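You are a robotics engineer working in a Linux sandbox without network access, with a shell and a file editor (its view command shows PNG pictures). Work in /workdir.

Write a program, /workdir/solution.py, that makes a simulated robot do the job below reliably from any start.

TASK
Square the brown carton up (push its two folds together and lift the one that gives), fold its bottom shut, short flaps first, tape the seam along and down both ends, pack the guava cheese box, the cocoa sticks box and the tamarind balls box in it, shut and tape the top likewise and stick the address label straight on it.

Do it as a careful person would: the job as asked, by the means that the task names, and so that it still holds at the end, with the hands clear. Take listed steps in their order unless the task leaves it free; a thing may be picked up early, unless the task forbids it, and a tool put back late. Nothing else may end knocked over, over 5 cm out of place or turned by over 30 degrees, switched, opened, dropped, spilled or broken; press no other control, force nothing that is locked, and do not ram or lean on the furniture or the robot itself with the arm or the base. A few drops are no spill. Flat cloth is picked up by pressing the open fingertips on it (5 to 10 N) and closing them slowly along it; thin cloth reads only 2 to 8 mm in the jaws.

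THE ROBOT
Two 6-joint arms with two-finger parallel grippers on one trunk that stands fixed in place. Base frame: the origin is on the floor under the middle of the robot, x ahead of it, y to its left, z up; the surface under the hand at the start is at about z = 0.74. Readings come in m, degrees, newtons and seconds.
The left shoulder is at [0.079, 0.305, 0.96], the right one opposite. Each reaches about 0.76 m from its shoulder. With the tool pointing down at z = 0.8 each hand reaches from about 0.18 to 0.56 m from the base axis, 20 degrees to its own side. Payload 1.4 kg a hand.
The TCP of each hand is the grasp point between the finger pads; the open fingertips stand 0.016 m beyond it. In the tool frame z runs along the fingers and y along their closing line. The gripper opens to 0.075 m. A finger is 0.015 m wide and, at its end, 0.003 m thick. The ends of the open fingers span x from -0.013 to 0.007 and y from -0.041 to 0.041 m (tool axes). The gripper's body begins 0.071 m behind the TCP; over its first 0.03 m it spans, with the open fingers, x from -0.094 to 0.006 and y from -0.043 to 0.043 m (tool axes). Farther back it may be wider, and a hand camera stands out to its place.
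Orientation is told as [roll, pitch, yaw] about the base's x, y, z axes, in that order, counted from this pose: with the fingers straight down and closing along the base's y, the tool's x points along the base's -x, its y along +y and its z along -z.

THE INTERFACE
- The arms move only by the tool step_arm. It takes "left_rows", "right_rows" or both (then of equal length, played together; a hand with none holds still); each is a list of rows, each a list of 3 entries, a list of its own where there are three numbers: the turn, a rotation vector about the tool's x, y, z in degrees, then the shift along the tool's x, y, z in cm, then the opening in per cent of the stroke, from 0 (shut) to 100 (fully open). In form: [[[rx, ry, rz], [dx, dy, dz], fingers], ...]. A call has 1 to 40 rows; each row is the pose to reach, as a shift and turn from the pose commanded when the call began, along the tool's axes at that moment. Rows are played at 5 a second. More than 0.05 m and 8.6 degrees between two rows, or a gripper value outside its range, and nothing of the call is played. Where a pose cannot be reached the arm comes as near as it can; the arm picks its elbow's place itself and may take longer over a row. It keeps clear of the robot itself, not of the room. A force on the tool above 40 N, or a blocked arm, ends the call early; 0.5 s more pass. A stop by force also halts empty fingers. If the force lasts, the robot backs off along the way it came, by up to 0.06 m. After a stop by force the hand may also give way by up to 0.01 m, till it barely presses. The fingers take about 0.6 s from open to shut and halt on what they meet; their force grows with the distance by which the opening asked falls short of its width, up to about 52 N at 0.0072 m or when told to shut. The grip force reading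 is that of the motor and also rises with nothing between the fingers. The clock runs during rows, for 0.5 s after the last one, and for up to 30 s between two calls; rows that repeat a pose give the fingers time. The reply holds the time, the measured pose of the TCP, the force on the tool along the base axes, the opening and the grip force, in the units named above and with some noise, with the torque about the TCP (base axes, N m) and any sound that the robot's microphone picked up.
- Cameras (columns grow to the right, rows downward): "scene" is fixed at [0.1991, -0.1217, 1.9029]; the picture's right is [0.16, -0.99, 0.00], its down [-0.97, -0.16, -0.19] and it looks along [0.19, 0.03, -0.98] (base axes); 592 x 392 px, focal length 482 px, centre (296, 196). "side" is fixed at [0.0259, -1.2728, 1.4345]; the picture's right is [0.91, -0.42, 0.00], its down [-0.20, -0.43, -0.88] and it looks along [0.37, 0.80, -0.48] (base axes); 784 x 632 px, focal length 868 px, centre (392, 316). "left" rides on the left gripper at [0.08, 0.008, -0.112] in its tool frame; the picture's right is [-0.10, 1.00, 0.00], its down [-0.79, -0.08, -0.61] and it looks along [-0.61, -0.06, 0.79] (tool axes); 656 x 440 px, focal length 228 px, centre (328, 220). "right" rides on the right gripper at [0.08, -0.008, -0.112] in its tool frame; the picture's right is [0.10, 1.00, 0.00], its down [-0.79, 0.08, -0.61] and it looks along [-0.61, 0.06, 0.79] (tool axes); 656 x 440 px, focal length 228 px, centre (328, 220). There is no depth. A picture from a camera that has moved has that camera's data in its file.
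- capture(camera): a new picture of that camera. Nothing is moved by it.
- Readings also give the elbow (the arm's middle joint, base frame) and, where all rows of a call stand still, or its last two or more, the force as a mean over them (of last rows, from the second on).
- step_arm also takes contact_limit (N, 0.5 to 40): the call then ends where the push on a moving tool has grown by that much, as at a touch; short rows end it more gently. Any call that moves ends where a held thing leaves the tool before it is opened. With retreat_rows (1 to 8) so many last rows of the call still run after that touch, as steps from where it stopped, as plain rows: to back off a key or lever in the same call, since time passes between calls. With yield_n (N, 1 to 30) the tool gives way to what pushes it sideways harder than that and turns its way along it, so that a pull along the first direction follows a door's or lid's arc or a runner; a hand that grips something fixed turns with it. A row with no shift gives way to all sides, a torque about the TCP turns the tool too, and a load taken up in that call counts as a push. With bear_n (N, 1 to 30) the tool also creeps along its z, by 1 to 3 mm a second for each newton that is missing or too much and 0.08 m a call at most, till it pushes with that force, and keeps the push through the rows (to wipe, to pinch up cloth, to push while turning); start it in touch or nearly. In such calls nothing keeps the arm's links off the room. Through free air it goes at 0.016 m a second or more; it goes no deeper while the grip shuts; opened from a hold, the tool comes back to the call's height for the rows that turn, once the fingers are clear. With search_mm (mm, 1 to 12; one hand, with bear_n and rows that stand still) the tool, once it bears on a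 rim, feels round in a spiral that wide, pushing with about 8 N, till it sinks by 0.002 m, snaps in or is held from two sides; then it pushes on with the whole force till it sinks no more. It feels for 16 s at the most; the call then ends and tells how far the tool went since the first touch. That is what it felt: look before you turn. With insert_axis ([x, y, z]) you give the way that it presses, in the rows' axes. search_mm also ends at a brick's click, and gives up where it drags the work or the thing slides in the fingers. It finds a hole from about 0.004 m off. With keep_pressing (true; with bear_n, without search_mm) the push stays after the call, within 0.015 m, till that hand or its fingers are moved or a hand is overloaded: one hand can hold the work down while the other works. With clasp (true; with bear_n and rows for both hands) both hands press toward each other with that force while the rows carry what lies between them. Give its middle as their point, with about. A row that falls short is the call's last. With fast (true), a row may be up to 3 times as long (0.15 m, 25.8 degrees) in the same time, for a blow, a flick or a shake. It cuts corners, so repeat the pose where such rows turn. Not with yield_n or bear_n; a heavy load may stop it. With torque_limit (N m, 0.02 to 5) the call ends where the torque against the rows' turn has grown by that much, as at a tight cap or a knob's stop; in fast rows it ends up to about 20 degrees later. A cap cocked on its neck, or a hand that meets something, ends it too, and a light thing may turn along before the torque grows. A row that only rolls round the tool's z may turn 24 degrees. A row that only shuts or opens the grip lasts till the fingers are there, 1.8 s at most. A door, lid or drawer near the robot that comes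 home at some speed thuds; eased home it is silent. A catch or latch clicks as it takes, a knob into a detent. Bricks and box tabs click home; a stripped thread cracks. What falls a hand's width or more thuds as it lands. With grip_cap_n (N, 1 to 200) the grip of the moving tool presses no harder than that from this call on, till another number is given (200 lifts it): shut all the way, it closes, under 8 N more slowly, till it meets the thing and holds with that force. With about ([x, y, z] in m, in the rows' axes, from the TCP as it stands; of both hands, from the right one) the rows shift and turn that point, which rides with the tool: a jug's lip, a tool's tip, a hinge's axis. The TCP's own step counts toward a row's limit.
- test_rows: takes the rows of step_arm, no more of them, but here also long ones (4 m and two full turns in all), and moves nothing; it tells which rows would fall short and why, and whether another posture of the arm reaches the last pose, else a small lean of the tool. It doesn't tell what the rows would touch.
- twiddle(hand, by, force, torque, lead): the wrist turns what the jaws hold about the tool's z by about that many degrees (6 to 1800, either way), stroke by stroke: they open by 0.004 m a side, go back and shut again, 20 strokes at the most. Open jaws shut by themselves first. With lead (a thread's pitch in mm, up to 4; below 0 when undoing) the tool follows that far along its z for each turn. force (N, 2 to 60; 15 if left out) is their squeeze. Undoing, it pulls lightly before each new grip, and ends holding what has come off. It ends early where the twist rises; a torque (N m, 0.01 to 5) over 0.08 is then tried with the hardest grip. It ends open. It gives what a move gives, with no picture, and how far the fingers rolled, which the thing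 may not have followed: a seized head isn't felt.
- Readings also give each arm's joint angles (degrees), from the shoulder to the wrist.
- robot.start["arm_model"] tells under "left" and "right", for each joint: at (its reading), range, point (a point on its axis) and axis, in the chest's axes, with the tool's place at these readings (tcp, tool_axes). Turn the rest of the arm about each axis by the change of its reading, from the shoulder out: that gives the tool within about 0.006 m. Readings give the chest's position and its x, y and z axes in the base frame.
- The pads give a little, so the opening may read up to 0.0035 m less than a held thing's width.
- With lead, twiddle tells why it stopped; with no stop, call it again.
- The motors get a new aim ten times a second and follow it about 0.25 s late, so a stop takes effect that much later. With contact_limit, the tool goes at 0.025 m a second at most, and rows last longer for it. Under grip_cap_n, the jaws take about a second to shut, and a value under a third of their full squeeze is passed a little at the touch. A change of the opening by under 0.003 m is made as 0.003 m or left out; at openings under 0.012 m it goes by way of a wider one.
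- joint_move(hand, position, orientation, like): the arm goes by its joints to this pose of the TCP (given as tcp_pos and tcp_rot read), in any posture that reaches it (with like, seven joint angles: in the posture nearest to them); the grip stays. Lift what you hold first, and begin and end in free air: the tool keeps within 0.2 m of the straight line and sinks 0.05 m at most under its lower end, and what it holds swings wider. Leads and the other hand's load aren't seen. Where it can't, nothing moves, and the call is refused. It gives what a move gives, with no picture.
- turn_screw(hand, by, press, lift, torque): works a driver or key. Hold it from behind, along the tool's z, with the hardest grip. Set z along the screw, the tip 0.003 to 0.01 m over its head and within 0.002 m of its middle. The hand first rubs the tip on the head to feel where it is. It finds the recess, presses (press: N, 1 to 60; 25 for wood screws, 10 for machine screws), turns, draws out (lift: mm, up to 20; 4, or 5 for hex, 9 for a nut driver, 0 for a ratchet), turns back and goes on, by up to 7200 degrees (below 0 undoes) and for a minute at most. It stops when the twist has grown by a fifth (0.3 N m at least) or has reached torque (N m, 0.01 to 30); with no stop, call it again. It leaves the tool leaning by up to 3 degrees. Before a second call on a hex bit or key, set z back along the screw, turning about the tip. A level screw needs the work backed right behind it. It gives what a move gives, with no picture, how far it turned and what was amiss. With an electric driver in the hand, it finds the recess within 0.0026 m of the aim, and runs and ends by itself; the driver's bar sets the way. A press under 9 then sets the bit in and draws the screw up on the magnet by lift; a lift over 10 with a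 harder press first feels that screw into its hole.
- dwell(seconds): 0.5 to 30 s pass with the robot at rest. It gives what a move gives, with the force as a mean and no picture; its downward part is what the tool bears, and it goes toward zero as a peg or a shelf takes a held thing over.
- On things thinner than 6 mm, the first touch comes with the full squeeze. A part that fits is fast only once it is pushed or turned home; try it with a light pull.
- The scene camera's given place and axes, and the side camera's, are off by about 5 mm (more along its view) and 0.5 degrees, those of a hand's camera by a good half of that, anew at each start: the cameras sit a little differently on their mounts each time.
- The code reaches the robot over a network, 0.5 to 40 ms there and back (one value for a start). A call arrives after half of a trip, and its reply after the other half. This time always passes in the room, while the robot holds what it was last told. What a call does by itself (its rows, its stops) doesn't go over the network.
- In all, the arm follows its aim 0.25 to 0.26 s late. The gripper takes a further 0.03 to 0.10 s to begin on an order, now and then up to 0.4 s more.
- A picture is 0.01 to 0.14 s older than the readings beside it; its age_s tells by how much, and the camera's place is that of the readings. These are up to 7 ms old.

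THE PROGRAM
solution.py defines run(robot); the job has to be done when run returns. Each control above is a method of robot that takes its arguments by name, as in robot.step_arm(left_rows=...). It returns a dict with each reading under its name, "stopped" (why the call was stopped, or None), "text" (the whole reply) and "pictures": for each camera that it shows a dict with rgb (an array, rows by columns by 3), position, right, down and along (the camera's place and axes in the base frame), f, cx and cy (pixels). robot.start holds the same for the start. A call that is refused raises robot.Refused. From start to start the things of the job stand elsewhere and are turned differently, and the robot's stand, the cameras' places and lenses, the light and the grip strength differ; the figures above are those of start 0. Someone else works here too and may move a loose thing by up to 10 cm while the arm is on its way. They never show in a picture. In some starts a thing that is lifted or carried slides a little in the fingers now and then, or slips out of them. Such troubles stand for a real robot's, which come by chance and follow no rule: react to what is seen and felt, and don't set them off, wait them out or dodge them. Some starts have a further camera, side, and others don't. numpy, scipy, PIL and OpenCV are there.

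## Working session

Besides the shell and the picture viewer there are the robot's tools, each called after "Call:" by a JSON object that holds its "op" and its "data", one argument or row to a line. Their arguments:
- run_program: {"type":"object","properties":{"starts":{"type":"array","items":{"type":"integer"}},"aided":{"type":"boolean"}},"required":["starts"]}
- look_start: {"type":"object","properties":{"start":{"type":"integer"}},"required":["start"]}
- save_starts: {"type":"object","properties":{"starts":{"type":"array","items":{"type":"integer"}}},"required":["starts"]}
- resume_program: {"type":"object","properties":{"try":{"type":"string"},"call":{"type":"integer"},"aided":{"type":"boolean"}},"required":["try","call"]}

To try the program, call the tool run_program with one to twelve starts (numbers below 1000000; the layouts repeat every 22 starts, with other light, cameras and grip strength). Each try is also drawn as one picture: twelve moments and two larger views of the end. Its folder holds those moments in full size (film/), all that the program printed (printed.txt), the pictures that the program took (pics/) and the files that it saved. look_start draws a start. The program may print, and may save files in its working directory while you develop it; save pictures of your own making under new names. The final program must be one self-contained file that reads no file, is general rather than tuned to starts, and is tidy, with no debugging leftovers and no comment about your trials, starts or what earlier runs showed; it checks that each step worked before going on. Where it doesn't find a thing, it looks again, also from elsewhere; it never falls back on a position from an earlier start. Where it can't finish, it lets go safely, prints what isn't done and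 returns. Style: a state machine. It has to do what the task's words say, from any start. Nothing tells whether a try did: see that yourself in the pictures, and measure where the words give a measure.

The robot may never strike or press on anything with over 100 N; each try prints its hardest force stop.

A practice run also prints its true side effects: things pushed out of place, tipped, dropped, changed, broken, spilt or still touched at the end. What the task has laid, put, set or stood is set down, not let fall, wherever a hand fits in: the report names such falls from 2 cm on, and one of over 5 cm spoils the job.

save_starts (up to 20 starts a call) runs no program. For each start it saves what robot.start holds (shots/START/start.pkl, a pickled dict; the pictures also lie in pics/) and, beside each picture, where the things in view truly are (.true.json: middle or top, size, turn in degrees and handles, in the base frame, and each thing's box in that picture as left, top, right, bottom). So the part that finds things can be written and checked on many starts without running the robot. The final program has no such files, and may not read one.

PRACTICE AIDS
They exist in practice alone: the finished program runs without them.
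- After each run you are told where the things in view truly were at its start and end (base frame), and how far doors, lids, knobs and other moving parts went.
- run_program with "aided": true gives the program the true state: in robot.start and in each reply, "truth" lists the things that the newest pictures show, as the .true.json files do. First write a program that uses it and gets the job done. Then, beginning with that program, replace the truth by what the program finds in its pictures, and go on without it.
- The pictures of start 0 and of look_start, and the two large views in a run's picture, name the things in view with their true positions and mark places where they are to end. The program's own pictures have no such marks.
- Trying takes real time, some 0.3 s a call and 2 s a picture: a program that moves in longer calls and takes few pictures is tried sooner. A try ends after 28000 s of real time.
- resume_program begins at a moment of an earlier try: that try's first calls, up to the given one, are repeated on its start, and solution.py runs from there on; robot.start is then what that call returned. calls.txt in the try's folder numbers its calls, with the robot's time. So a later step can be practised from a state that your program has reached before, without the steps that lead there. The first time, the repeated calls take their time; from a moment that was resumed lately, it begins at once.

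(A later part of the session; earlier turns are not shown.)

```bash
cd /workdir && cat parts/a_*.py parts/b_*.py parts/c_*.py
```

```text
"""Make up a brown carton, pack three boxes in it, tape it shut and label it.

The job is a state machine (class Job). Things are found by fitting their outlines to the
pictures; the same fit calibrates the arms and the cameras. Lengths are in metres, angles in
degrees and forces in newtons.
"""
import collections
import copy
import heapq
import itertools
import math

import cv2
import numpy as np
from scipy.spatial.transform import Rotation

TABLE = 0.74
UP = np.array([0.0, 0.0, 1.0])
TIP = np.array([0.0, 0.0, 0.016])
TOOL_DOWN = np.diag([-1.0, 1.0, -1.0])


class Trouble(Exception):
    """A step did not work; it may be tried again."""


class Moved(Trouble):
    """A thing is not where a step was planned for; the step has to be planned anew."""


# ------------------------------------------------------------------------------ geometry

def cos_sin(angle):
    return math.cos(math.radians(angle)), math.sin(math.radians(angle))


def rx(angle):
    c, s = cos_sin(angle)
    return np.array([[1, 0, 0], [0, c, -s], [0, s, c]])


def ry(angle):
    c, s = cos_sin(angle)
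    return np.array([[c, 0, s], [0, 1, 0], [-s, 0, c]])


def rz(angle):
    c, s = cos_sin(angle)
    return np.array([[c, -s, 0], [s, c, 0], [0, 0, 1]])


def norm(vectors):
    return np.linalg.norm(vectors, axis=-1)


def unit(vectors):
    return np.asarray(vectors) / norm(vectors)[..., None]


def heading(vector):
    return math.degrees(math.atan2(vector[1], vector[0]))


def nearest(angle, wanted, period=180):
    """The angle, changed by whole periods to lie nearest to the wanted one."""
    return (angle - wanted + period / 2) % period - period / 2 + wanted


def aim(azimuth, dip, roll=0):
    """Tool axes that point along an azimuth and dip below level; unrolled, the camera is below."""
    return rz(azimuth) @ ry(90 + dip) @ rz(roll)


class Pose:
    """A place and three axes. As a tool's aim it also carries the wrench to exert there."""

    def __init__(self, p=(0, 0, 0), R=np.eye(3), wrench=np.zeros(6)):
        self.p, self.R, self.wrench = np.asarray(p, float), R, wrench

    def __matmul__(self, other):
        if isinstance(other, Pose):
            return Pose(self.p + self.R @ other.p, self.R @ other.R)
        return np.asarray(other, float) @ self.R.T + self.p

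    @property
    def yaw(self):
        return heading(self.R[:, 0])

    def inverse(self):
        return Pose(-self.R.T @ self.p, self.R.T)

    def moved(self, shift):
        return Pose(self.p + shift, self.R)

    def raised(self, height):
        return self.moved(height * UP)

    def backed(self, distance):
        return self.moved(-distance * self.R[:, 2])

    def turned(self, R):
        return Pose(self.p, self.R @ R)

    def pressing(self, force, at=TIP):
        return Pose(self.p, self.R, np.r_[force, np.cross(self.R @ at, force)])

    def turn_to(self, other):
        return Rotation.from_matrix(self.R.T @ other.R).as_rotvec(degrees=True)

    def toward(self, other, share):
        return Pose(self.p + (other.p - self.p) * share,
                    self.R @ rotation(self.turn_to(other) * share),
                    self.wrench + (other.wrench - self.wrench) * share)


def rotation(vector):
    return cv2.Rodrigues(np.radians(vector))[0]


def tip_at(point, R, tip=TIP):
    """The tool pose with these axes that puts the fingertips on a point."""
    return Pose(point - R @ tip, R)


CUBE = np.array(list(itertools.product((0.0, 1.0), repeat=3)))


def block(low, high):
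    """The eight corners of a cuboid."""
    return low + CUBE * np.subtract(high, low)


def beads(first, last, radius, count):
    """A row of balls, each as x, y, z and radius."""
    return np.c_[np.linspace(first, last, count), np.full(count, radius)]


def lattice(low, high, step=0.025):
    """Points that fill a cuboid, as balls of no size."""
    axes = [np.linspace(a, b, math.ceil((b - a) / step) + 1) for a, b in zip(low, high)]
    return np.array(list(itertools.product(*axes, [0])))


def placed(pose, balls):
    return np.c_[pose @ balls[:, :3], balls[:, 3]]


def ball_gap(some, others):
    return (norm(some[:, None, :3] - others[:, :3]) - some[:, None, 3] - others[:, 3]).min()


class Solids:
    """Cuboids to keep clear of."""

    def __init__(self, blocks):
        blocks = np.asarray(blocks)
        edges = blocks[:, [4, 2, 1]] - blocks[:, :1]
        self.axes, self.half = unit(edges), norm(edges) / 2
        self.origin = np.einsum('bij,bj->bi', self.axes, blocks.mean(1))

    def gaps(self, balls):
        local = (balls[:, :3] @ self.axes.reshape(-1, 3).T).reshape(len(balls), -1, 3)
        beyond = np.abs(local - self.origin) - self.half
        distance = norm(np.maximum(beyond, 0)) + np.minimum(beyond.max(2), 0)
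        return distance.min(1) - balls[:, 3]

    def gap(self, balls):
        return self.gaps(balls).min()
# ------------------------------------------------------------------------------ the arms

FULL_OPENING = 0.075
FINGER = np.vstack([[(0, .002, .012, .004), (-.002, .003, 0, .007), (-.004, .005, -.016, .009),
                     (-.024, .005, -.018, .008)],
                    beads((-.006, .011, -.036), (-.04, .011, -.038), .012, 3),
                    beads((-.005, .014, -.056), (-.084, .014, -.058), .012, 4)])
PALM = np.vstack([beads((-.008, y, -.08), (-.08, y, -.08), .014, 4) for y in (-.03, 0, .03)]
                 + [beads((-.044, 0, -.11), (-.044, 0, -.175), .033, 3), [(-.08, 0, -.1, .018)]])
CAMERA = np.array([0.08, 0.0, -0.112])
STALK = np.vstack([beads((0, 0, -.126), (.06, 0, -.123), .009, 5), [(.088, 0, -.122, .021)]])


class Arm:
    """One arm: its kinematics, its calibration and its last readings.

    Joints are yaw, shoulder, elbow, wrist pitch, wrist swing and roll. The calibration x holds
    the six joints' offsets, the shift and the tilt of the arm's foot, and the shift and the turn
    of the camera on its mount.
    """

    UPPER, FORE, WRIST, HAND, OFFSET, BEND = 0.264, 0.2522, 0.074, 0.1663, 0.0439, 13.76
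    LOW = np.array([-148.0, -88, 24, -88, -88, -118])
    HIGH = np.array([148.0, 118, 175, 88, 88, 118])
    SERVO_GIVE = np.array([0.72, 0.72, 0.72, 5.5, 5.5, 5.5])
    GEAR_GIVE = np.array([0.04, 0.04, 0.04, 0.4, 0.4, 0.4])
    GEAR_PLAY = np.array([0, 0, 0, 0.12, 0.12, 0.12])
    LINK_WEIGHTS = np.array([13.7, 9.8, 4.4, 3.9, 5.9])

    def __init__(self, name):
        self.name = name
        self.side = 1 if name == 'left' else -1
        self.base = np.array([0.06, 0.3 * self.side, 0.96])
        self.x = np.zeros(17)
        self.sigma = np.array([0.4, 0.4, 0.4, 0.8, 1.2, 3.0] + [0.003] * 3 + [0.3, 0.8]
                              + [0.003, 0.003, 0.006] + [0.3] * 3)
        self.trim = np.zeros(6)
        self.jaws = FULL_OPENING
        self.load = self.grip = None
        self.reading = self.angles = self.opening = self.force = None
        self.goal = self.sent = None
        self.in_step = False

    def read(self, reply):
        if f'{self.name}_tcp_pos' in reply:
            turn = Rotation.from_euler('xyz', reply[f'{self.name}_tcp_rot'], degrees=True)
            self.reading = Pose(reply[f'{self.name}_tcp_pos'], turn.as_matrix() @ TOOL_DOWN)
            self.angles = reply[f'{self.name}_joint angles']
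            self.opening = reply[f'{self.name}_opening']
            self.force = np.array(reply[f'{self.name}_contact_force'])

    @property
    def cargo(self):
        """The bulk of the thing held, as balls in the tool's frame."""
        return placed(self.grip.inverse(), self.load.balls) if self.load else np.zeros((0, 4))

    def bearing(self, point):
        return heading(point - self.base)

    def upright(self, point):
        """The fingertips on a point of the table, and the tool as upright as the reach allows."""
        dip = np.interp(norm((point - self.base)[:2]), (0.16, 0.26, 0.43, 0.56), (112, 92, 92, 67))
        return tip_at(point, aim(self.bearing(point), dip))

    def joints(self, pose):
        wrist = pose @ (-self.OFFSET, 0, -self.HAND) - self.base
        yaw = heading(wrist)
        R = rz(-yaw) @ pose.R
        pitch = nearest(heading((R[2, 2], R[0, 2])), 120, 360)
        swing = math.degrees(math.asin(np.clip(R[1, 2], -1, 1)))
        roll = heading((ry(pitch) @ rx(-swing)).T @ R[:, 0])
        c, s = cos_sin(pitch)
        out, up = math.hypot(*wrist[:2]) - 0.02 - self.WRIST * s, wrist[2] - self.WRIST * c
        stretch = (out ** 2 + up ** 2 - self.UPPER ** 2 - self.FORE ** 2) / (2 * self.UPPER * self.FORE)
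        bend = math.degrees(math.acos(np.clip(stretch, -1, 1)))
        c, s = cos_sin(bend)
        shoulder = heading((up, out)) - heading((self.UPPER + self.FORE * c, self.FORE * s))
        elbow = bend + self.BEND
        return np.array([yaw, shoulder, elbow, pitch - shoulder - elbow, swing, roll])

    def slack(self, pose):
        """By how many degrees the pose stays within the joints' ranges."""
        q = self.joints(pose) - self.x[:6]
        return min((q - self.LOW).min(), (self.HIGH - q).min())

    def chain(self, q):
        """The places of shoulder, elbow and both wrist joints, the wrist's axes and the tool."""
        plane = rz(q[0])
        wrist_axes = plane @ ry(q[1] + q[2] + q[3])
        shoulder = self.base + 0.02 * plane[:, 0]
        elbow = shoulder + self.UPPER * plane @ ry(q[1])[:, 2]
        wrist = elbow + self.FORE * plane @ ry(q[1] + q[2] - self.BEND)[:, 2]
        knuckle = wrist + self.WRIST * wrist_axes[:, 2]
        R = wrist_axes @ rx(-q[4]) @ rz(q[5])
        tool = Pose(knuckle + R @ (self.OFFSET, 0, self.HAND), R)
        return shoulder, elbow, wrist, knuckle, wrist_axes, tool

    def tool(self, q):
        return self.chain(q)[-1]

    def torques(self, q, wrench):
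        """The joint torques that bear the links, and those that bear the cargo and the wrench."""
        shoulder, elbow, wrist, knuckle, wrist_axes, tool = self.chain(q)
        axes = np.array([UP] + [wrist_axes[:, 1]] * 3 + [-wrist_axes[:, 0], tool.R[:, 2]])
        pivots = np.array([self.base, shoulder, elbow, wrist, knuckle, knuckle])
        middles = np.array([(shoulder + elbow) / 2, (elbow + wrist) / 2, (wrist + knuckle) / 2,
                            knuckle + 0.02 * axes[5], knuckle + 0.08 * axes[5]])
        rise = np.cross(axes[:, None], middles - pivots[:, None])[..., 2]
        loads = np.cross(axes, tool.p - pivots) @ wrench[:3] + axes @ wrench[3:]
        if self.load:
            loads += self.load.weight * np.cross(axes, tool @ self.cargo[:, :3].mean(0) - pivots)[:, 2]
        return np.triu(rise, -1) @ self.LINK_WEIGHTS, loads

    def misreading(self, q, wrench):
        """True joint angles less read ones."""
        torque = sum(self.torques(q, wrench))
        return self.x[:6] - self.GEAR_GIVE * torque - self.GEAR_PLAY * np.tanh(torque / 0.05)

    @property
    def footing(self):
        """What takes a pose of the arm as drawn to that of the arm as mounted."""
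        return Pose(self.base + self.x[6:9], rx(self.x[9]) @ ry(self.x[10])) @ Pose(-self.base)

    def order(self, pose):
        """The pose to command so that the tool truly comes to this one and exerts its wrench."""
        q = self.joints(self.footing.inverse() @ pose)
        give = self.SERVO_GIVE * self.torques(q, pose.wrench)[1]
        return self.tool(q - self.misreading(q, pose.wrench) + give + self.trim)

    @property
    def pose(self):
        """Where the tool truly is."""
        q = self.joints(self.reading)
        return self.footing @ self.tool(q + self.misreading(q, self.goal.wrench))

    def balls(self, q, jaws=None):
        """The arm's bulk: upper arm (6 balls), forearm (6), wrist (4), hand, camera and cargo."""
        shoulder, elbow, wrist, knuckle, wrist_axes, tool = self.chain(q)
        finger = FINGER + (0, (self.jaws if jaws is None else jaws) / 2, 0, 0)
        hand = np.vstack([PALM, finger, finger * (1, -1, 1, 1), STALK, self.cargo])
        hump = elbow - 0.06 * rz(q[0]) @ ry(q[1] + q[2])[:, 0]
        motor = -wrist_axes[:, 0]
        return np.vstack([beads(shoulder, elbow, 0.045, 6),
                          beads(hump, (5 * wrist + hump) / 6, 0.053, 6),
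                          beads(wrist, (wrist + knuckle) / 2, 0.04, 2),
                          beads(knuckle + 0.045 * motor, knuckle + 0.072 * motor, 0.035, 2),
                          placed(tool, hand)])
# ------------------------------------------------------------------------------ the things

class Thing:
    """A thing on the table, made of cuboids. x begins with its place and yaw."""

    period = 180

    def __init__(self, name, colours, parts=None):
        self.name, self.colours, self.parts = name, colours, parts
        self.x = np.zeros(3)
        self.sigma = np.array([0.03, 0.03, 15.0])
        self.on_table = False

    @property
    def pose(self):
        return Pose((self.x[0], self.x[1], TABLE), rz(self.x[2]))

    def put(self, pose):
        self.x[:3] = *pose.p[:2], pose.yaw

    def shape(self):
        return self.parts

    def blocks(self):
        return self.pose @ self.shape()

    def bulk(self):
        """The cuboids that the arms keep clear of."""
        return self.blocks()


class Box(Thing):
    def __init__(self, name, colours, size, weight=0.0):
        length, width, height = self.size = size
        self.weight = weight
        self.balls = np.vstack([beads(((height - length) / 2, y, height / 2), ((length - height) / 2, y, height / 2),
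                                      height / 2, 4) for y in ((height - width) / 2, (width - height) / 2)])
        corners = block((-length / 2, -width / 2, 0), (length / 2, width / 2, height))
        super().__init__(name, colours, corners[None])

    def grip(self, turn, lean=0, cant=0, raised_for=0, offset=0.0):
        """A tool pose across the box, leaning along it and canted to one side."""
        height = 0.021 + 0.0006 * max(abs(cant), abs(raised_for))
        return Pose(R=rz(turn)) @ Pose((-offset, 0, height), rx(cant) @ aim(0, 90 - lean))


class Gun(Thing):
    """The tape gun on its side: the handle toward -x, the roller toward +x."""

    period = 360
    MIDDLE = 0.029
    HUB = np.array([0.038, 0.0075, 0])
    ROLLER = np.array([0.1415, -0.0505, MIDDLE])
    RADIUS = 0.012
    HANDLE_WIDTH = 0.019
    GRIP = Pose((-0.04, -0.017, 0.024), aim(180, 90))
    SLIDING_GRIPS = [Pose((x, -0.017, 0.028), aim(0, dip)) for x, dip in ((-0.08, 90), (-0.07, 75), (-0.11, 90), (-0.1, 65))]
    weight = 3.5
    BALLS = np.vstack([beads((-0.14, -0.017, MIDDLE), (-0.03, -0.017, MIDDLE), 0.019, 5),
                       beads((0.1, -0.03, MIDDLE), (0.135, -0.046, MIDDLE), 0.022, 2)])

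    def __init__(self):
        handle = block((-0.153, -0.027, 0.013), (-0.02, -0.008, 0.045))
        slat = block((-0.054, -0.0107, 0.004), (0.054, 0.0107, 0.054))
        roll = [Pose(self.HUB, rz(22.5 * k)) @ slat for k in range(8)]
        self.balls = np.vstack([self.BALLS] + [(*(self.HUB + rz(60 * k) @ (0.03, 0, self.MIDDLE)), 0.025)
                                               for k in range(6)])
        super().__init__('tape gun', {'red': 1, 'orange': 1, 'pink': 0.8, 'card': 0.8},
                         np.array([handle] + roll))

    def bulk(self):
        head = block((0.08, -0.063, 0), (0.154, 0, 0.056))
        return self.pose @ np.array([head, self.parts[0], *self.parts[1::2]])


class Label(Thing):
    """The white part of the label on its feeder; its free end lies toward -x."""

    LENGTH, HEIGHT = 0.09, 0.075

    def __init__(self):
        sheet = block((-0.045, -0.03, self.HEIGHT - 0.0002), (0.033, 0.03, self.HEIGHT + 0.0002))
        super().__init__('address label', {'white': 1}, sheet[None])
        self.sigma = np.array([0.003, 0.003, 0.3])


class Carton(Thing):
    """The carton, lying on its front wall or standing, with its seam along x.

    x holds the place and the yaw, the angle between the front and the left wall, and the angles
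    by which the four upper and the four lower flaps are folded in. Of a lying carton, the upper
    flaps are those toward -y.
    """

    LENGTH, WIDTH, HEIGHT, FLAP, CARD = 0.21, 0.14, 0.101, 0.0713, 0.0036
    LEFT, FRONT, RIGHT, BACK = range(4)

    def __init__(self):
        super().__init__('brown carton', {'card': 1, 'orange': 0.8})
        self.x = np.r_[0, 0, 0, 2.0, np.zeros(8)]
        self.sigma = np.r_[self.sigma, np.zeros(9)]
        self.lying = True

    @property
    def corner(self):
        return self.x[3]

    @property
    def upper(self):
        return self.x[4:8]

    @property
    def lower(self):
        return self.x[8:]

    def stance(self):
        """The frame in the middle of the four walls, seen from the carton's place on the table."""
        if self.lying:
            return Pose((0, 0, self.CARD + self.WIDTH / 2 * cos_sin(self.corner)[1]), rx(90))
        legs = self.FLAP * np.cos(np.radians(self.lower[1::2])).max()
        return Pose((0, 0, self.HEIGHT / 2 + max(legs, self.CARD)))

    @property
    def middle(self):
        return self.pose @ self.stance()

    @property
    def rim(self):
        return self.middle @ Pose(self.HEIGHT / 2 * UP)

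    @property
    def base(self):
        """The middle of the wall that a lying carton rests on."""
        return self.pose @ Pose((-self.WIDTH / 2 * cos_sin(self.corner)[0], 0, 0))

    def shear(self, corner):
        """Note that the lying carton's walls have been swung to this angle."""
        self.put(self.base @ Pose((self.WIDTH / 2 * cos_sin(corner)[0], 0, 0)))
        self.x[3], self.sigma[3:] = corner, 4

    def tumbled(self):
        """The carton after a quarter turn that takes its top away from the robot."""
        after = copy.deepcopy(self)
        after.lying = not self.lying
        if after.lying:
            after.x[3:] = 180 - self.corner, *self.lower[[0, 3, 2, 1]], *self.upper[[0, 3, 2, 1]]
        return after

    def wall(self, k):
        """A wall's frame (x inward, z along the tube) in the middle's, and its half sizes."""
        c, s = cos_sin(self.corner)
        sign = 1 if k in (self.RIGHT, self.BACK) else -1
        if k % 2:
            frame = Pose(sign * self.WIDTH / 2 * np.array([c, s, 0]), rz(90 * k))
            halves = self.LENGTH / 2, self.HEIGHT / 2
        else:
            frame = Pose((sign * self.LENGTH / 2, 0, 0), rz(90 * k + self.corner - 90))
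            halves = self.WIDTH / 2, self.HEIGHT / 2 - self.CARD
        return frame @ Pose((-self.CARD / 2, 0, 0)), *halves

    def flap(self, k, angle):
        """The frame of an upper flap at an angle: on its hinge, x inward, z toward its edge."""
        frame, _, height = self.wall(k)
        return self.middle @ frame @ Pose(height * UP, ry(angle))

    def shape(self):
        stance, half, parts = self.stance(), self.CARD / 2, []
        for k in range(4):
            frame, width, height = self.wall(k)
            frame = stance @ frame
            flap = block((-half, 0.002 - width, 0), (half, width - 0.002, self.FLAP))
            parts += [frame @ block((-half, -width - half, -height), (half, width + half, height)),
                      frame @ Pose(height * UP, ry(self.upper[k])) @ flap,
                      frame @ Pose(-height * UP, ry(180 - self.lower[k])) @ flap]
        return np.array(parts)
```

```bash
cd /workdir && cat parts/d_*.py parts/e_*.py
```

```text
# ------------------------------------------------------------------------------ vision

# Tints as log(red / green) and log(blue / green), counted from the table's own.
TINTS = {'table': [(0, 0), (-0.02, -0.1)],
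         'card': [(0.36, -0.12), (0.31, -0.04), (0.42, -0.28)],
         'orange': [(0.55, -0.55), (0.62, -1.0), (0.7, -1.6)],
         'pink': [(0.45, 0.25), (0.68, 0.29), (0.95, 0.36)],
         'red': [(0.95, 0.12), (1.4, 0.05)],
         'green': [(-0.17, -0.06), (-0.3, -0.22), (-0.55, -0.4)],
         'grey': [(0.12, 0.24), (0.19, 0.17)],
         'blue': [(-0.15, 0.5)]}
COLOURS = list(TINTS) + ['white']
FINGERTIPS = np.array([(0.005, -0.0394, 0.016), (0.005, 0.0394, 0.016)])


class Mount:
    """The calibration of a fixed camera: its shift and its turn."""

    def __init__(self):
        self.x = np.zeros(6)
        self.sigma = np.array([0.005, 0.005, 0.01, 0.5, 0.5, 0.5])


class View:
    """One picture, sorted into colours, with the camera's pose and the arms' bulk at that time."""

    def __init__(self, picture, owner, arms, table_tints):
        self.rgb, self.owner = np.asarray(picture['rgb']), owner
        self.size = self.rgb.shape[:2]
        self.focal, self.centre = picture['f'], np.array([picture['cx'], picture['cy']]) - 0.5
        axes = np.column_stack([picture['right'], picture['down'], picture['along']])
        self.told = Pose(picture['position'], Rotation.from_matrix(axes).as_matrix())
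        self.postures = {arm: (arm.joints(arm.footing.inverse() @ arm.pose) - arm.x[:6], arm.opening)
                         for arm in arms}
        if owner in arms:
            self.told = owner.reading.inverse() @ self.told
        self.colour = self.sort_colours(table_tints.setdefault(owner, []))
        self.robot = None
        self.mask_robot()

    @property
    def mount(self):
        return self.told @ Pose(self.owner.x[-6:-3], rotation(self.owner.x[-3:]))

    @property
    def pose(self):
        if self.owner not in self.postures:
            return self.mount
        arm = self.owner
        return arm.footing @ arm.tool(self.postures[arm][0] + arm.x[:6]) @ self.mount

    def project(self, points, pose=None):
        """The pixels of points, and their depths."""
        local = (pose or self.pose).inverse() @ points
        depth = local[..., 2]
        return self.centre + self.focal * local[..., :2] / np.maximum(depth, 0.01)[..., None], depth

    def on_table(self, pixels):
        """Where the rays of pixels meet the table's plane."""
        pose = self.pose
        rays = np.c_[(pixels - self.centre) / self.focal, np.ones(len(pixels))] @ pose.R.T
        return pose.p + rays * (TABLE - pose.p[2]) / np.minimum(rays[:, 2:], -1e-3)

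    def sort_colours(self, known_tints):
        logs = np.log(cv2.GaussianBlur(self.rgb.astype(np.float32), (0, 0), 0.7) + 4)
        tint = logs[..., [0, 2, 1]] - logs[..., 1:2] * (1, 1, 0)
        rows, columns = np.mgrid[:self.size[0]:4, :self.size[1]:4].reshape(2, -1)
        sample, spots = tint[rows, columns], self.on_table(np.c_[columns, rows])
        green = ((np.abs(spots[:, :2] - (0.45, -0.2)) < (0.14, 0.45)).all(1)
                 & (sample[:, 0] < 0.01) & (sample[:, :2].sum(1) < -0.18))
        if green.sum() > 150:
            known_tints.append(np.median(sample[green], 0))
        if not known_tints:
            return np.full(self.size, COLOURS.index('blue'))
        tint -= np.median(known_tints, 0)
        kinds = [(k, shade) for k, shades in enumerate(TINTS.values()) for shade in shades]
        distances = [(tint[..., 0] - u) ** 2 + 0.6 * (tint[..., 1] - v) ** 2 for _, (u, v) in kinds]
        colour = np.array([k for k, _ in kinds])[np.argmin(distances, 0)]
        colour[(colour == COLOURS.index('grey')) & (tint[..., 2] > 0.05)] = COLOURS.index('white')
        return colour.astype(np.uint8)

    def shows(self, colour):
        return (self.colour == COLOURS.index(colour)).astype(np.uint8)

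    def mask_robot(self):
        self.robot = np.zeros(self.size, np.uint8)
        for arm, (q, opening) in self.postures.items():
            balls = arm.balls(q + arm.x[:6], opening)
            for pixel, depth, radius in zip(*self.project(balls[:, :3]), balls[:, 3]):
                if depth > radius + 0.03:
                    slant = math.hypot(self.focal, norm(pixel - self.centre))
                    cv2.circle(self.robot, pixel.round().astype(int).tolist(),
                               int(slant * (radius + 0.004) / depth) + 2, 1, -1)

    def draw(self, blocks):
        """The blocks' silhouette, and the edges of their outlines as pairs of corner numbers."""
        mask, edges = np.zeros(self.size, np.uint8), []
        for k, (pixels, depths) in enumerate(zip(*self.project(blocks))):
            if depths.min() > 0.02:
                hull = cv2.convexHull(pixels.astype(np.float32), returnPoints=False).ravel()
                cv2.fillConvexPoly(mask, (pixels[hull] * 16).round().astype(np.int32), 1, shift=4)
                edges += zip(8 * k + hull, 8 * k + np.roll(hull, -1))
        return mask, np.array(edges, int).reshape(-1, 2)

    def evidence(self, thing, others):
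        """Per pixel: 1 in the thing's colours, -1 in others, 0 where something may hide it."""
        weights = np.array([thing.colours.get(name, -1) for name in COLOURS], np.float32)
        hidden = self.robot.copy()
        for other in others:
            hidden |= cv2.dilate(self.draw(other.bulk())[0], np.ones((3, 3)))
        return weights[self.colour] * (1 - hidden)

    def outline_term(self, thing, evidence, reach):
        """Match the thing's outline to colour steps within reach; gives the misfit's function."""
        mask, edges = self.draw(thing.blocks())
        corners = self.project(thing.blocks().reshape(-1, 3))[0]
        counts = np.minimum(norm(corners[edges[:, 1]] - corners[edges[:, 0]]) / 3, 25).astype(int)
        if counts.sum() < 5:
            return None
        first, last = np.repeat(edges, counts, 0).T
        share = np.concatenate([(np.arange(n) + 0.5) / n for n in counts])[:, None]

        def samples():
            points = thing.blocks().reshape(-1, 3)
            return self.project(points[first] * (1 - share) + points[last] * share)[0]

        pixels = samples()
        outward = unit(corners[last] - corners[first])[:, ::-1] * (1, -1)
        steps = np.arange(-reach - 3, reach + 3) + 0.5
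        profile = look_up(evidence, pixels[:, None] + steps[:, None] * outward[:, None])
        windows = np.lib.stride_tricks.sliding_window_view(profile, 6, axis=1)
        contrast = windows @ np.repeat([1 / 6, -1 / 6], 3)
        offsets = np.arange(-reach, reach + 1)
        best = (contrast - 0.15 * np.abs(offsets) / reach).argmax(1)
        each = np.arange(len(best))
        found = pixels + outward * (offsets[best] + windows[each, best].sum(1) / 2)[:, None]
        good = (contrast[each, best] > 0.65) & (look_up(mask, (pixels + 2 * outward)[None])[0] == 0)
        if good.sum() < 4:
            return None
        return lambda: ((samples() - found) * outward).sum(1)[good]


def look_up(image, pixels):
    """Interpolate an image at a two-dimensional array of pixels; 0 outside of it."""
    return cv2.remap(image, pixels.astype(np.float32), None, cv2.INTER_LINEAR)


def improve(priors, terms, tolerance):
    """One robust Gauss-Newton step on the x of all that priors names.

    Each term is a function that gives misfits in pixels, with what it depends on.
    """
    slots = [(item, k) for item in priors for k in np.flatnonzero(item.sigma)]
    normal = np.eye(len(slots))
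    slope = np.array([(item.x[k] - priors[item][k]) / item.sigma[k] for item, k in slots])
    for function, depends in terms:
        misfit = function()
        jacobian = np.zeros((len(misfit), len(slots)))
        for column, (item, k) in enumerate(slots):
            if item in depends:
                item.x[k] += 1e-3 * item.sigma[k]
                jacobian[:, column] = (function() - misfit) / 1e-3
                item.x[k] -= 1e-3 * item.sigma[k]
        weighted = jacobian.T / (tolerance + misfit ** 2 / tolerance) ** 2
        normal += weighted @ jacobian
        slope += weighted @ misfit
    for (item, k), step in zip(slots, np.linalg.solve(normal, slope)):
        item.x[k] -= step * item.sigma[k]


def fit(priors, evidence, reaches, extra_terms=()):
    """Fit outlines from coarse to fine; evidence holds an image for each (thing, view)."""
    for reach in reaches:
        terms = [(view.outline_term(thing, image, reach), (thing, view.owner))
                 for (thing, view), image in evidence.items()]
        improve(priors, [term for term in terms if term[0]] + list(extra_terms), reach / 2.5)


def inner_points(thing, count=90):
    """Points spread through the thing, in its own frame."""
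    random, parts = np.random.default_rng(0), thing.shape()
    edges = parts[:, [4, 2, 1]] - parts[:, :1]
    volumes = norm(edges).prod(1)
    chosen = random.choice(len(parts), count, p=volumes / volumes.sum())
    return parts[chosen, 0] + np.einsum('ni,nij->nj', random.random((count, 3)), edges[chosen])


def agreement(evidence, points):
    """How well each point of some rows of points lies in the thing's colours, from -1 to 1."""
    total, seen = 0, 0
    for (_, view), image in evidence.items():
        pixels, depths = view.project(points)
        values = look_up(image, pixels) * (depths > 0.03)
        total, seen = total + values, seen + np.abs(values)
    return total / np.maximum(seen, 1)


def is_there(thing, evidence):
    """Whether the pictures speak for the thing's place, and little against it."""
    votes = agreement(evidence, thing.pose @ inner_points(thing)[None])
    return (votes > 0.2).mean() > max(0.25, 3 * (votes < -0.2).mean())


def search(thing, evidence, spots, yaws):
    """Put the thing at the spot and the yaw that agree best with the pictures."""
    points = inner_points(thing)
    scores = np.array([agreement(evidence, spots[:, None] + points @ rz(yaw).T).mean(1) for yaw in yaws])
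    k, spot = np.unravel_index(scores.argmax(), scores.shape)
    thing.put(Pose(spots[spot], rz(yaws[k])))


def grid(centre, half_x, half_y, step):
    """Spots on the table round a centre."""
    x, y = np.mgrid[-half_x:half_x + 1e-6:step, -half_y:half_y + 1e-6:step].reshape(2, -1)
    return np.c_[x + centre[0], y + centre[1], np.full(len(x), TABLE)]


def fingertip_term(views):
    """Ties a hand's camera to the open fingers, whose tips stand still in all of its pictures."""
    view = views[0]
    shade = np.median([other.rgb[..., 1] for other in views], 0).astype(np.float32)
    patch = np.dstack(np.meshgrid(np.arange(-20, 20, 0.25), np.arange(-16, 32, 0.25)))
    tips = []
    for expected in view.project(FINGERTIPS, view.told)[0]:
        values = look_up(shade, expected + patch)
        dark, light = np.percentile(values, 4), np.median(values[:80])
        if dark > 0.75 * light:
            raise Trouble(f'the {view.owner.name} camera does not show the fingers')
        finger = (expected + patch)[largest_patch(values < (dark + light) / 2)]
        top = finger[:, 1].min()
        tips.append((finger[finger[:, 1] < top + 2, 0].mean(), top))
    return lambda: np.tile((view.project(FINGERTIPS, view.mount)[0] - tips).ravel(), 10), (view.owner,)
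# ------------------------------------------------------------------------------ the world

class World:
    """What is known of the table and of the things on it."""

    def __init__(self):
        self.carton, self.gun, self.label = Carton(), Gun(), Label()
        self.feeder = Box('label feeder', {'grey': 1, 'white': 0.8, 'blue': 0.8}, (0.102, 0.116, 0.073))
        self.boxes = [Box('guava cheese box', {'pink': 1, 'red': 0.8, 'white': 0}, (0.095, 0.048, 0.032), 1.7),
                      Box('cocoa sticks box', {'orange': 1, 'card': 0.5, 'white': 0}, (0.11, 0.044, 0.036), 1.2),
                      Box('tamarind balls box', {'green': 1, 'white': 0}, (0.075, 0.05, 0.038), 0.9)]
        self.things = [self.carton, self.gun, self.feeder, *self.boxes]
        self.top = None
        self.leaflet = block((0.58, -0.7, TABLE), (0.9, 0.1, TABLE + 0.3))

    def obstacles(self, but=(), floor=TABLE):
        """The table, the robot's own stand, the leaflet and the things."""
        fixtures = [block((0.1, -1, 0.5), (1.3, 0.6, floor)), block((-0.2, -0.42, 0.84), (0.15, 0.42, 0.89)),
                    self.leaflet]
        bulks = [thing.bulk() for thing in self.things + [self.label] if thing.on_table and thing not in but]
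        return Solids(np.concatenate([fixtures] + bulks))

    def depth_on_top(self, points):
        """How far points lie inside the table top's edges."""
        return (self.top.half[0] - np.abs(points @ self.top.axes[0].T - self.top.origin[0]))[..., :2].min(-1)

    def find_table(self, views):
        """Find the table's top, and the leaflet that leans back from its foot on it."""
        spots = grid((0.55, -0.2), 0.5, 0.75, 0.005).reshape(201, -1, 3)
        def seen(colour):
            return np.array([look_up(view.shows(colour) * (1 - view.robot), view.project(spots)[0])
                             * (norm(spots - view.pose.p) < 2.2 * (view.pose.p[2] - TABLE))
                             for view in views])
        green = seen('table').any(0)
        (x, y), size, yaw = cv2.minAreaRect(spots[largest_patch(green)][:, :2].astype(np.float32))
        half = np.r_[size, 0.01] / 2
        self.top = Solids([Pose((x, y, TABLE), rz(yaw)) @ block(-half, half)])
        sheet = spots[largest_patch(seen('white').any(0) & ~green & (self.depth_on_top(spots) > 0))]
        yaw = max(range(-40, 41), key=lambda a: ((sheet - sheet.mean(0)) @ rz(a))[:, 0].min())
        local = sheet @ rz(yaw)
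        foot = local[local[:, 0] < local[:, 0].min() + 0.03]
        self.leaflet = (Pose(rz(yaw) @ (foot[:, 0].min(), 0, TABLE), rz(yaw) @ ry(15))
                        @ block((0, foot[:, 1].min() - 0.01, 0), (0.15, foot[:, 1].max() + 0.01, 0.31)))

    def evidence(self, thing, views):
        beneath = self.feeder if thing is self.label else None
        others = [other for other in self.things if other.on_table and other not in (thing, beneath)]
        return {(thing, view): view.evidence(thing, others) for view in views}

    def locate(self, thing, views):
        """Fit a thing to the pictures: near its last place, or else anywhere on the table."""
        evidence, before = self.evidence(thing, views), thing.x.copy()
        for near in (True, False) if thing.on_table else (False,):
            if near:
                spots, yaws = grid(thing.x, 0.04, 0.04, 0.005), thing.x[2] + np.arange(-16, 17, 4)
            else:
                spots, yaws = grid((0.48, -0.2), 0.32, 0.6, 0.01), np.arange(0, thing.period, 7.5)
                spots = spots[self.depth_on_top(spots) > 0.02]
                spots = spots[Solids([self.leaflet]).gaps(np.c_[spots + 0.02 * UP, 0 * spots[:, 0]]) > 0.01]
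            search(thing, evidence, spots, yaws)
            fit({thing: thing.x.copy()}, evidence, (12, 8, 6, 4, 3, 3, 2, 2))
            if is_there(thing, evidence):
                thing.on_table = True
                return True
            thing.x = before.copy()
        return False

    def locate_label(self, views):
        """The label lies in the middle of the feeder's front edge; find which edge that is."""
        evidence = self.evidence(self.label, views)
        sides = [self.feeder.pose.turned(rz(90 * k)) @ Pose((-0.043, 0, 0)) for k in range(4)]
        points = inner_points(self.label)
        self.label.put(sides[agreement(evidence, np.array([side @ points for side in sides])).mean(1).argmax()])
        self.feeder.x[2] = self.label.x[2]
        fit({self.label: self.label.x.copy()}, evidence, (8, 6, 4, 3, 2, 2))
        self.label.on_table = agreement(evidence, self.label.pose @ points[None]).mean() > 0.3
        return self.label.on_table

    def orient_flat_carton(self, views):
        """Its outline is the same both ways round; the dark slits between the flaps are not."""
        def darkness(turn):
            line = np.array([(-0.035, y, 0.01) for y in (-0.11, -0.09, -0.07, 0.07, 0.09, 0.11)])
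            across = line[:, None] + np.linspace(-0.012, 0.012, 17)[:, None] * (1, 0, 0)
            total = 0
            for view in views:
                pixels = view.project(self.carton.pose.turned(rz(turn)) @ across)[0]
                shade = look_up(view.rgb[..., 0].astype(np.float32), pixels)
                shade = shade[look_up(view.shows('card'), pixels).mean(1) > 0.75]
                total += (1 - shade.min(1) / np.median(shade, 1)).sum()
            return total

        self.carton.x[2] = nearest(self.carton.x[2] + max((0, 180), key=darkness), -90, 360)

    def calibrate(self, views, things, reaches, extra_terms):
        """Fit the things, the arms and the cameras to the pictures, all at once."""
        priors = {view.owner: 0 * view.owner.x for view in views}
        priors.update({thing: thing.x.copy() for thing in things})
        evidence = {}
        for thing in things:
            evidence.update(self.evidence(thing, views))
        fit(priors, evidence, reaches, extra_terms)
        for view in views:
            view.mask_robot()


def largest_patch(mask):
    count, labels, stats, _ = cv2.connectedComponentsWithStats(
        cv2.morphologyEx(mask.astype(np.uint8), cv2.MORPH_OPEN, np.ones((2, 2))))
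    if count < 2:
        raise Trouble('the table is not in view')
    return labels == 1 + stats[1:, cv2.CC_STAT_AREA].argmax()
```

```bash
cd /workdir && cat parts/f_*.py parts/g_*.py
```

```text
# ------------------------------------------------------------------------------ motion

class Rig:
    """Moves the arms in true coordinates, finds ways round things and takes pictures."""

    def __init__(self, robot, world):
        self.robot, self.world = robot, world
        self.left, self.right = self.arms = Arm('left'), Arm('right')
        self.scene, self.table_tints = Mount(), {}
        self.heard = []
        for arm in self.arms:
            arm.read(robot.start)
            arm.goal = arm.sent = arm.reading

    def other(self, arm):
        return self.right if arm is self.left else self.left

    def call(self, tool, **arguments):
        try:
            reply = getattr(self.robot, tool)(**arguments)
        except self.robot.Refused as refusal:
            raise Trouble(f'{tool} was refused: {refusal}') from None
        for arm in self.arms:
            arm.read(reply)
        for line in reply['text'].splitlines():
            if line.startswith('heard:'):
                self.heard += line.replace(',', ' ').split()[1:]
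        return reply

    def look(self, owner):
        camera = 'scene' if owner is self.scene else owner.name
        picture = self.call('capture', camera=camera)['pictures'][camera]
        return View(picture, owner, self.arms, self.table_tints)

    def play(self, paths, **options):
        """Run paths of one true pose a row; a stop on the way is trouble."""
        for start in range(0, len(next(iter(paths.values()))), 40):
            rows, last = {}, {}
            for arm, path in paths.items():
                orders = [arm.order(pose) for pose in path[start:start + 40]]
                last[arm] = path[start:start + 40][-1], orders[-1]
                rows[f'{arm.name}_rows'] = [
                    [arm.sent.turn_to(order).tolist(), (100 * (arm.sent.inverse() @ order.p)).tolist(),
                     100 * float(arm.jaws) / FULL_OPENING] for order in orders]
            reply = self.call('step_arm', **rows, **options)
            stop = reply['stopped'] or ('out of reach' if 'out of reach' in reply['text'] else None)
            for arm in paths:
                arm.goal, arm.sent = (arm.pose, arm.reading) if stop else last[arm]
                arm.in_step &= not stop
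            if stop:
                raise Trouble(f'a move was stopped: {stop}')

    def move_together(self, ways, speed=0.1, **options):
        """Move along straight lines through poses, as many for one arm as for the other."""
        ways = {arm: [arm.goal] + list(way) for arm, way in ways.items()}
        rows = np.max([[max(5 * norm(b.p - a.p) / speed, norm(a.turn_to(b)) / 6.5, 1e-3)
                        + norm((b.wrench - a.wrench)[:3]) / 1.2 for a, b in zip(way, way[1:])]
                       for way in ways.values()], 0)
        clock = np.r_[0, np.cumsum(rows)]
        ticks = np.linspace(0, clock[-1], math.ceil(clock[-1]) + 1)
        places = np.interp(ticks, clock, np.arange(len(clock)))
        legs = np.minimum(places.astype(int), len(rows) - 1)
        self.play({arm: [way[k].toward(way[k + 1], place - k) for k, place in zip(legs, places)]
                   for arm, way in ways.items()}, **options)

    def move(self, arm, *way, speed=0.1, **options):
        self.move_together({arm: way}, speed, **options)

    def grip(self, arm, jaws, force=200):
        arm.jaws = jaws
        self.move(arm, arm.goal, grip_cap_n=force)

    def settle(self, *arms):
        """Take up what the soft joints fall short of their aim in free air."""
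        for arm in arms:
            arm.trim = np.clip(arm.trim + arm.joints(arm.goal) - arm.joints(arm.pose), -2.5, 2.5)
        self.move_together({arm: [arm.goal] for arm in arms})

    def shove(self, arm, goal, load):
        """Slide what the fingertips bear on to a goal, pushing harder for as long as they fall short."""
        force = load * (0.4 * unit(goal.p - arm.goal.p) - UP)
        self.move(arm, arm.goal.pressing(force), goal.pressing(force), speed=0.06)
        for _ in range(3):
            short = (goal @ TIP - arm.pose @ TIP) * (1, 1, 0)
            log('   shove', (1e3 * short).round(), force)
            if norm(short) > 0.005:
                force = force + np.clip(130 * short, -3, 3)
                self.move(arm, goal.pressing(force))

    def travel(self, arm, goal, jaws=None):
        """Go to a pose by any free way, and set the jaws on the way."""
        jaws = arm.jaws if jaws is None or arm.load else jaws
        if jaws == arm.jaws and np.allclose(arm.joints(goal), arm.joints(arm.goal), atol=0.01):
            return
        way = [arm.tool(q) for q in self.route(arm, arm.joints(goal), jaws)]
        arm.trim = np.zeros(6)
        if jaws != arm.jaws and len(way) > 1:
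            self.move(arm, *way[:len(way) // 2], speed=0.2)
            way = way[len(way) // 2:]
        arm.jaws = jaws
        self.move(arm, *way, speed=0.2)
        if not arm.in_step:
            self.get_in_step(arm)

    def get_in_step(self, arm):
        """Rows count from the last command, which a stop leaves unknown: give an absolute one."""
        order = arm.order(arm.goal)
        turn = Rotation.from_matrix(order.R @ TOOL_DOWN).as_euler('xyz', degrees=True)
        try:
            reply = self.call('joint_move', hand=arm.name, position=order.p.tolist(),
                              orientation=turn.tolist(), like=list(arm.angles))
        except Trouble:
            return
        arm.in_step = not reply['stopped']
        arm.sent = order if arm.in_step else arm.reading

    def room(self, arm, q, obstacles, jaws=None, tip_weight=1):
        """The arm's least distance from the obstacles and from itself."""
        balls = arm.balls(q, jaws)
        outriggers = balls[-len(STALK) - len(arm.cargo):][2:]
        gaps = obstacles.gaps(balls[3:]) * np.where(balls[3:, 3] < 0.0075, tip_weight, 1)
        return min(gaps.min(), ball_gap(outriggers, balls[:13]) + 0.015)

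    def ease(self, arm, poses, obstacles, jaws=None):
        """The least margin that the poses leave, in degrees of a joint or in millimetres."""
        least = math.inf
        for pose in poses:
            least = min(least, arm.slack(pose) - 2)
            if least > 0:
                least = min(least, 1000 * self.room(arm, arm.joints(pose), obstacles, jaws, 3))
            if least <= 0:
                break
        return least

    def joint_ease(self, ways, obstacles, jaws=None):
        """The least margin of ways that the arms go at the same time."""
        least = min(self.ease(arm, way, obstacles, jaws) for arm, way in ways.items())
        if least > 0 and len(ways) == 2:
            bulks = [[arm.balls(arm.joints(pose), jaws) for pose in way] for arm, way in ways.items()]
            least = min(least, 1000 * min(map(ball_gap, *bulks)))
        return least

    def route(self, arm, goal, jaws):
        """Joint angles in small steps to a goal, by the shortest way over a random roadmap."""
        start, other = arm.joints(arm.goal), self.other(arm)
        obstacles, beside = self.world.obstacles(), other.balls(other.joints(other.goal))
        levers = np.array([1, 1, 0.8, 0.5, 0.45, 0.35])

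        def room(q, opening):
            return min(self.room(arm, q, obstacles, opening), ball_gap(arm.balls(q, opening), beside))

        ends = [(start, arm.jaws, room(start, arm.jaws)), (goal, jaws, room(goal, jaws))]

        def free(q):
            distances = [norm((q - end) * levers) for end, _, _ in ends]
            wanted = min(gap - 0.002 + 0.001 * far for (_, _, gap), far in zip(ends, distances))
            return room(q, ends[np.argmin(distances)][1]) >= min(wanted, 0.025)

        def steps(a, b):
            return np.linspace(a, b, int(norm((b - a) * levers) / 1.5) + 2)[1:]

        def clear(a, b):
            return all(map(free, random.permutation(steps(a, b))))

        random = np.random.default_rng(len(self.heard))
        if clear(start, goal):
            return steps(start, goal)
        shares = np.clip(random.uniform(-0.5, 1.5, (600, 1)), 0, 1)
        spread = random.uniform(3, 28, (600, 1)) / np.sqrt(levers)
        samples = np.clip(start + shares * (goal - start) + random.normal(0, spread), arm.LOW + 7, arm.HIGH - 7)
        nodes = np.array([start, goal, *itertools.islice(filter(free, samples), 200)])
        lengths = norm((nodes[:, None] - nodes) * levers)
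        reached, heap = set(), [(0, 0, [0])]
        while heap:
            _, length, path = heapq.heappop(heap)
            here = path[-1]
            if here in reached or (here and not clear(nodes[path[-2]], nodes[here])):
                continue
            if here == 1:
                return np.vstack([steps(nodes[a], nodes[b]) for a, b in zip(path, path[1:])])
            reached.add(here)
            for k in set(range(len(nodes))) - reached:
                farther = length + lengths[here, k]
                heapq.heappush(heap, (farther + lengths[k, 1], farther, path + [k]))
        raise Trouble(f'the {arm.name} arm finds no free way')


def choose(options, ease, what, enough=8):
    """The first option with enough ease, or else the easiest that is possible at all."""
    best, most = None, 0
    for option in options:
        margin = ease(option)
        if margin >= enough:
            return option
        if margin > most:
            best, most = option, margin
    if best is None:
        raise Trouble(f'there is no way to {what}')
    return best
# ------------------------------------------------------------------------------ skills

HOVER = 0.07
BOX_GRIP = 16
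GUN_JAWS = 0.05


class Skills:
    """Looking at things, picking them up and putting them down."""

    def __init__(self, robot):
        self.world = World()
        self.rig = Rig(robot, self.world)
        self.left, self.right = self.rig.arms
        self.carton, self.gun, self.label = self.world.carton, self.world.gun, self.world.label

    def park(self, *arms):
        for arm in arms:
            self.rig.travel(arm, arm.tool(np.array([35.0 * arm.side, 0, 80, 40, 0, 0])), FULL_OPENING)

    def face(self, arm, target, dips=(60, 45, 75), distances=(0.3, 0.36, 0.25)):
        """Bring a hand to where its camera has a point in plain view."""
        obstacles, other = self.world.obstacles(), self.rig.other(arm)
        beside = other.balls(other.joints(other.goal))
        options = (viewpoint(target, aim(arm.bearing(target) + arm.side * swing, dip), distance)
                   for distance in distances for dip in dips for swing in (-25, 0, -45, 20))
        pose = choose(options, lambda pose: min(self.rig.ease(arm, [pose], obstacles, FULL_OPENING),
                                                1000 * ball_gap(arm.balls(arm.joints(pose)), beside)),
                      'get a look', 15)
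        self.rig.travel(arm, pose, FULL_OPENING)

    def find(self, thing, *arms):
        """Find a thing with the scene camera and these hands' cameras, or else from elsewhere."""
        rig = self.rig
        views = [rig.look(owner) for owner in (rig.scene, *arms)]
        if self.world.locate(thing, views):
            return views
        for arm in rig.arms:
            if not arm.load:
                self.park(arm)
        views = [rig.look(rig.scene)]
        for arm in rig.arms:
            if not arm.load:
                self.face(arm, thing.pose.p, distances=(0.36, 0.45, 0.6))
                views.append(rig.look(arm))
                self.park(arm)
        if not self.world.locate(thing, views):
            raise Trouble(f'the {thing.name} is not to be seen')
        return views

    def approach(self, thing, poses, jaws):
        """Bring hands to poses that were planned for a thing, and see that it is still there."""
        planned = thing.pose
        for arm, pose in poses.items():
            self.rig.travel(arm, pose, jaws)
        self.find(thing, *poses)
        if norm(thing.pose.p - planned.p) > 0.015 or norm(planned.turn_to(thing.pose)) > 8:
            raise Moved(f'the {thing.name} has moved')
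        for arm, pose in poses.items():
            self.rig.travel(arm, pose, jaws)

    def close_in(self, ways, speed=0.05):
        """Go to the first pose of each hand's way, settle there and go on slowly."""
        self.rig.move_together({arm: way[:1] for arm, way in ways.items()})
        self.rig.settle(*ways)
        self.rig.move_together({arm: way[1:] for arm, way in ways.items()}, speed)

    def take(self, arm, thing, grip, jaws, force):
        """Grasp a thing from above; grip is the tool's pose in the thing's frame."""
        self.approach(thing, {arm: (thing.pose @ grip).raised(HOVER)}, jaws)
        pose = thing.pose @ grip
        self.close_in({arm: [pose.raised(0.04), pose]})
        self.rig.grip(arm, 0, force)
        if arm.opening < 0.01:
            raise Trouble(f'the {arm.name} hand missed the {thing.name}')
        arm.load, arm.grip, thing.on_table = thing, grip, False

    def release(self, arm, jaws):
        """Let go of the thing held, which stands on something, and rise from it."""
        thing = arm.load
        thing.put(arm.goal @ arm.grip.inverse())
        arm.load, thing.on_table = None, True
        self.rig.grip(arm, jaws)
        self.rig.move(arm, arm.goal.raised(HOVER))

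    def put_down(self, arm, place, jaws):
        pose = place @ arm.grip
        self.rig.travel(arm, pose.raised(0.03))
        self.close_in({arm: [pose.raised(0.015), pose.raised(-0.001)]}, 0.03)
        self.release(arm, jaws)

    def carry_box(self, box, places, suits=lambda place: math.inf):
        """Move a box to the first of the places that one of the hands can bring it to."""
        rig, obstacles, jaws = self.rig, self.world.obstacles(but=[box]), box.size[1] + 0.022

        def ease(arm, pose):
            return rig.ease(arm, [pose, pose.raised(HOVER)], obstacles, jaws)

        holds = [(arm, box.grip(turn, lean, cant), box.grip(turn, lean, 0, cant))
                 for cant in (0, 10, -10, 20, -20) for lean in (0, 15, -15, 30, 45)
                 for turn in (0, 180) for arm in rig.arms]
        holds = [(*hold, ease(hold[0], box.pose @ hold[1])) for hold in holds]
        holds = sorted((hold for hold in holds if hold[3] > 0), key=lambda hold: -min(hold[3], 8))[:6]
        place, (arm, grip, seated, _) = choose(
            itertools.product(places, holds),
            lambda way: min(way[1][3], ease(way[1][0], way[0] @ way[1][2])),
            f'move the {box.name}', min([8] + [hold[3] for hold in holds[:1]]))
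        self.park(rig.other(arm))
        self.take(arm, box, grip, jaws, BOX_GRIP)
        rig.move(arm, arm.goal.raised(0.03))
        arm.grip = seated
        self.put_down(arm, place, jaws)
        self.find(box, arm)

    def free_places(self, thing, zones, spots, yaws, margin=0.035):
        """Poses of a thing on the table that are clear of some zones and of the other things."""
        others = [other.bulk() for other in self.world.things + [self.label] if other.on_table and other is not thing]
        others, zones = Solids(np.concatenate([[self.world.leaflet]] + others)), Solids(zones)
        for spot, yaw in itertools.product(spots, yaws):
            place = Pose(spot, rz(yaw))
            balls = placed(place, thing.balls)
            if zones.gap(balls) > 0 and others.gap(balls) > margin and self.world.depth_on_top(spot) > 0.06:
                yield place

    def slide_gun(self, places):
        """Slide the tape gun by its handle to the first of the places that the hand can follow."""
        rig, gun, arm = self.rig, self.gun, self.right
        obstacles = self.world.obstacles(but=[gun])

        def ease(option):
            place, grip = option
            return rig.ease(arm, [(pose @ grip).raised(height) for pose in (place, gun.pose)
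                                  for height in (0, HOVER)], obstacles, GUN_JAWS)

        place, grip = choose(itertools.product(places, gun.SLIDING_GRIPS), ease, 'move the tape gun')
        self.take(arm, gun, grip, GUN_JAWS, 200)
        rig.move(arm, *[gun.pose.toward(place, share) @ grip for share in np.linspace(0.2, 1, 5)], speed=0.06)
        rig.settle(arm)
        self.release(arm, GUN_JAWS)
        self.find(gun, arm)


def viewpoint(target, axes, distance):
    """The tool pose with these axes whose camera sees a point above the fingertips."""
    return Pose(target - axes @ (CAMERA + distance * unit((-0.27, 0, 1))), axes)


def by_distance(spots, point):
    return spots[np.argsort(norm(spots - point))]
```

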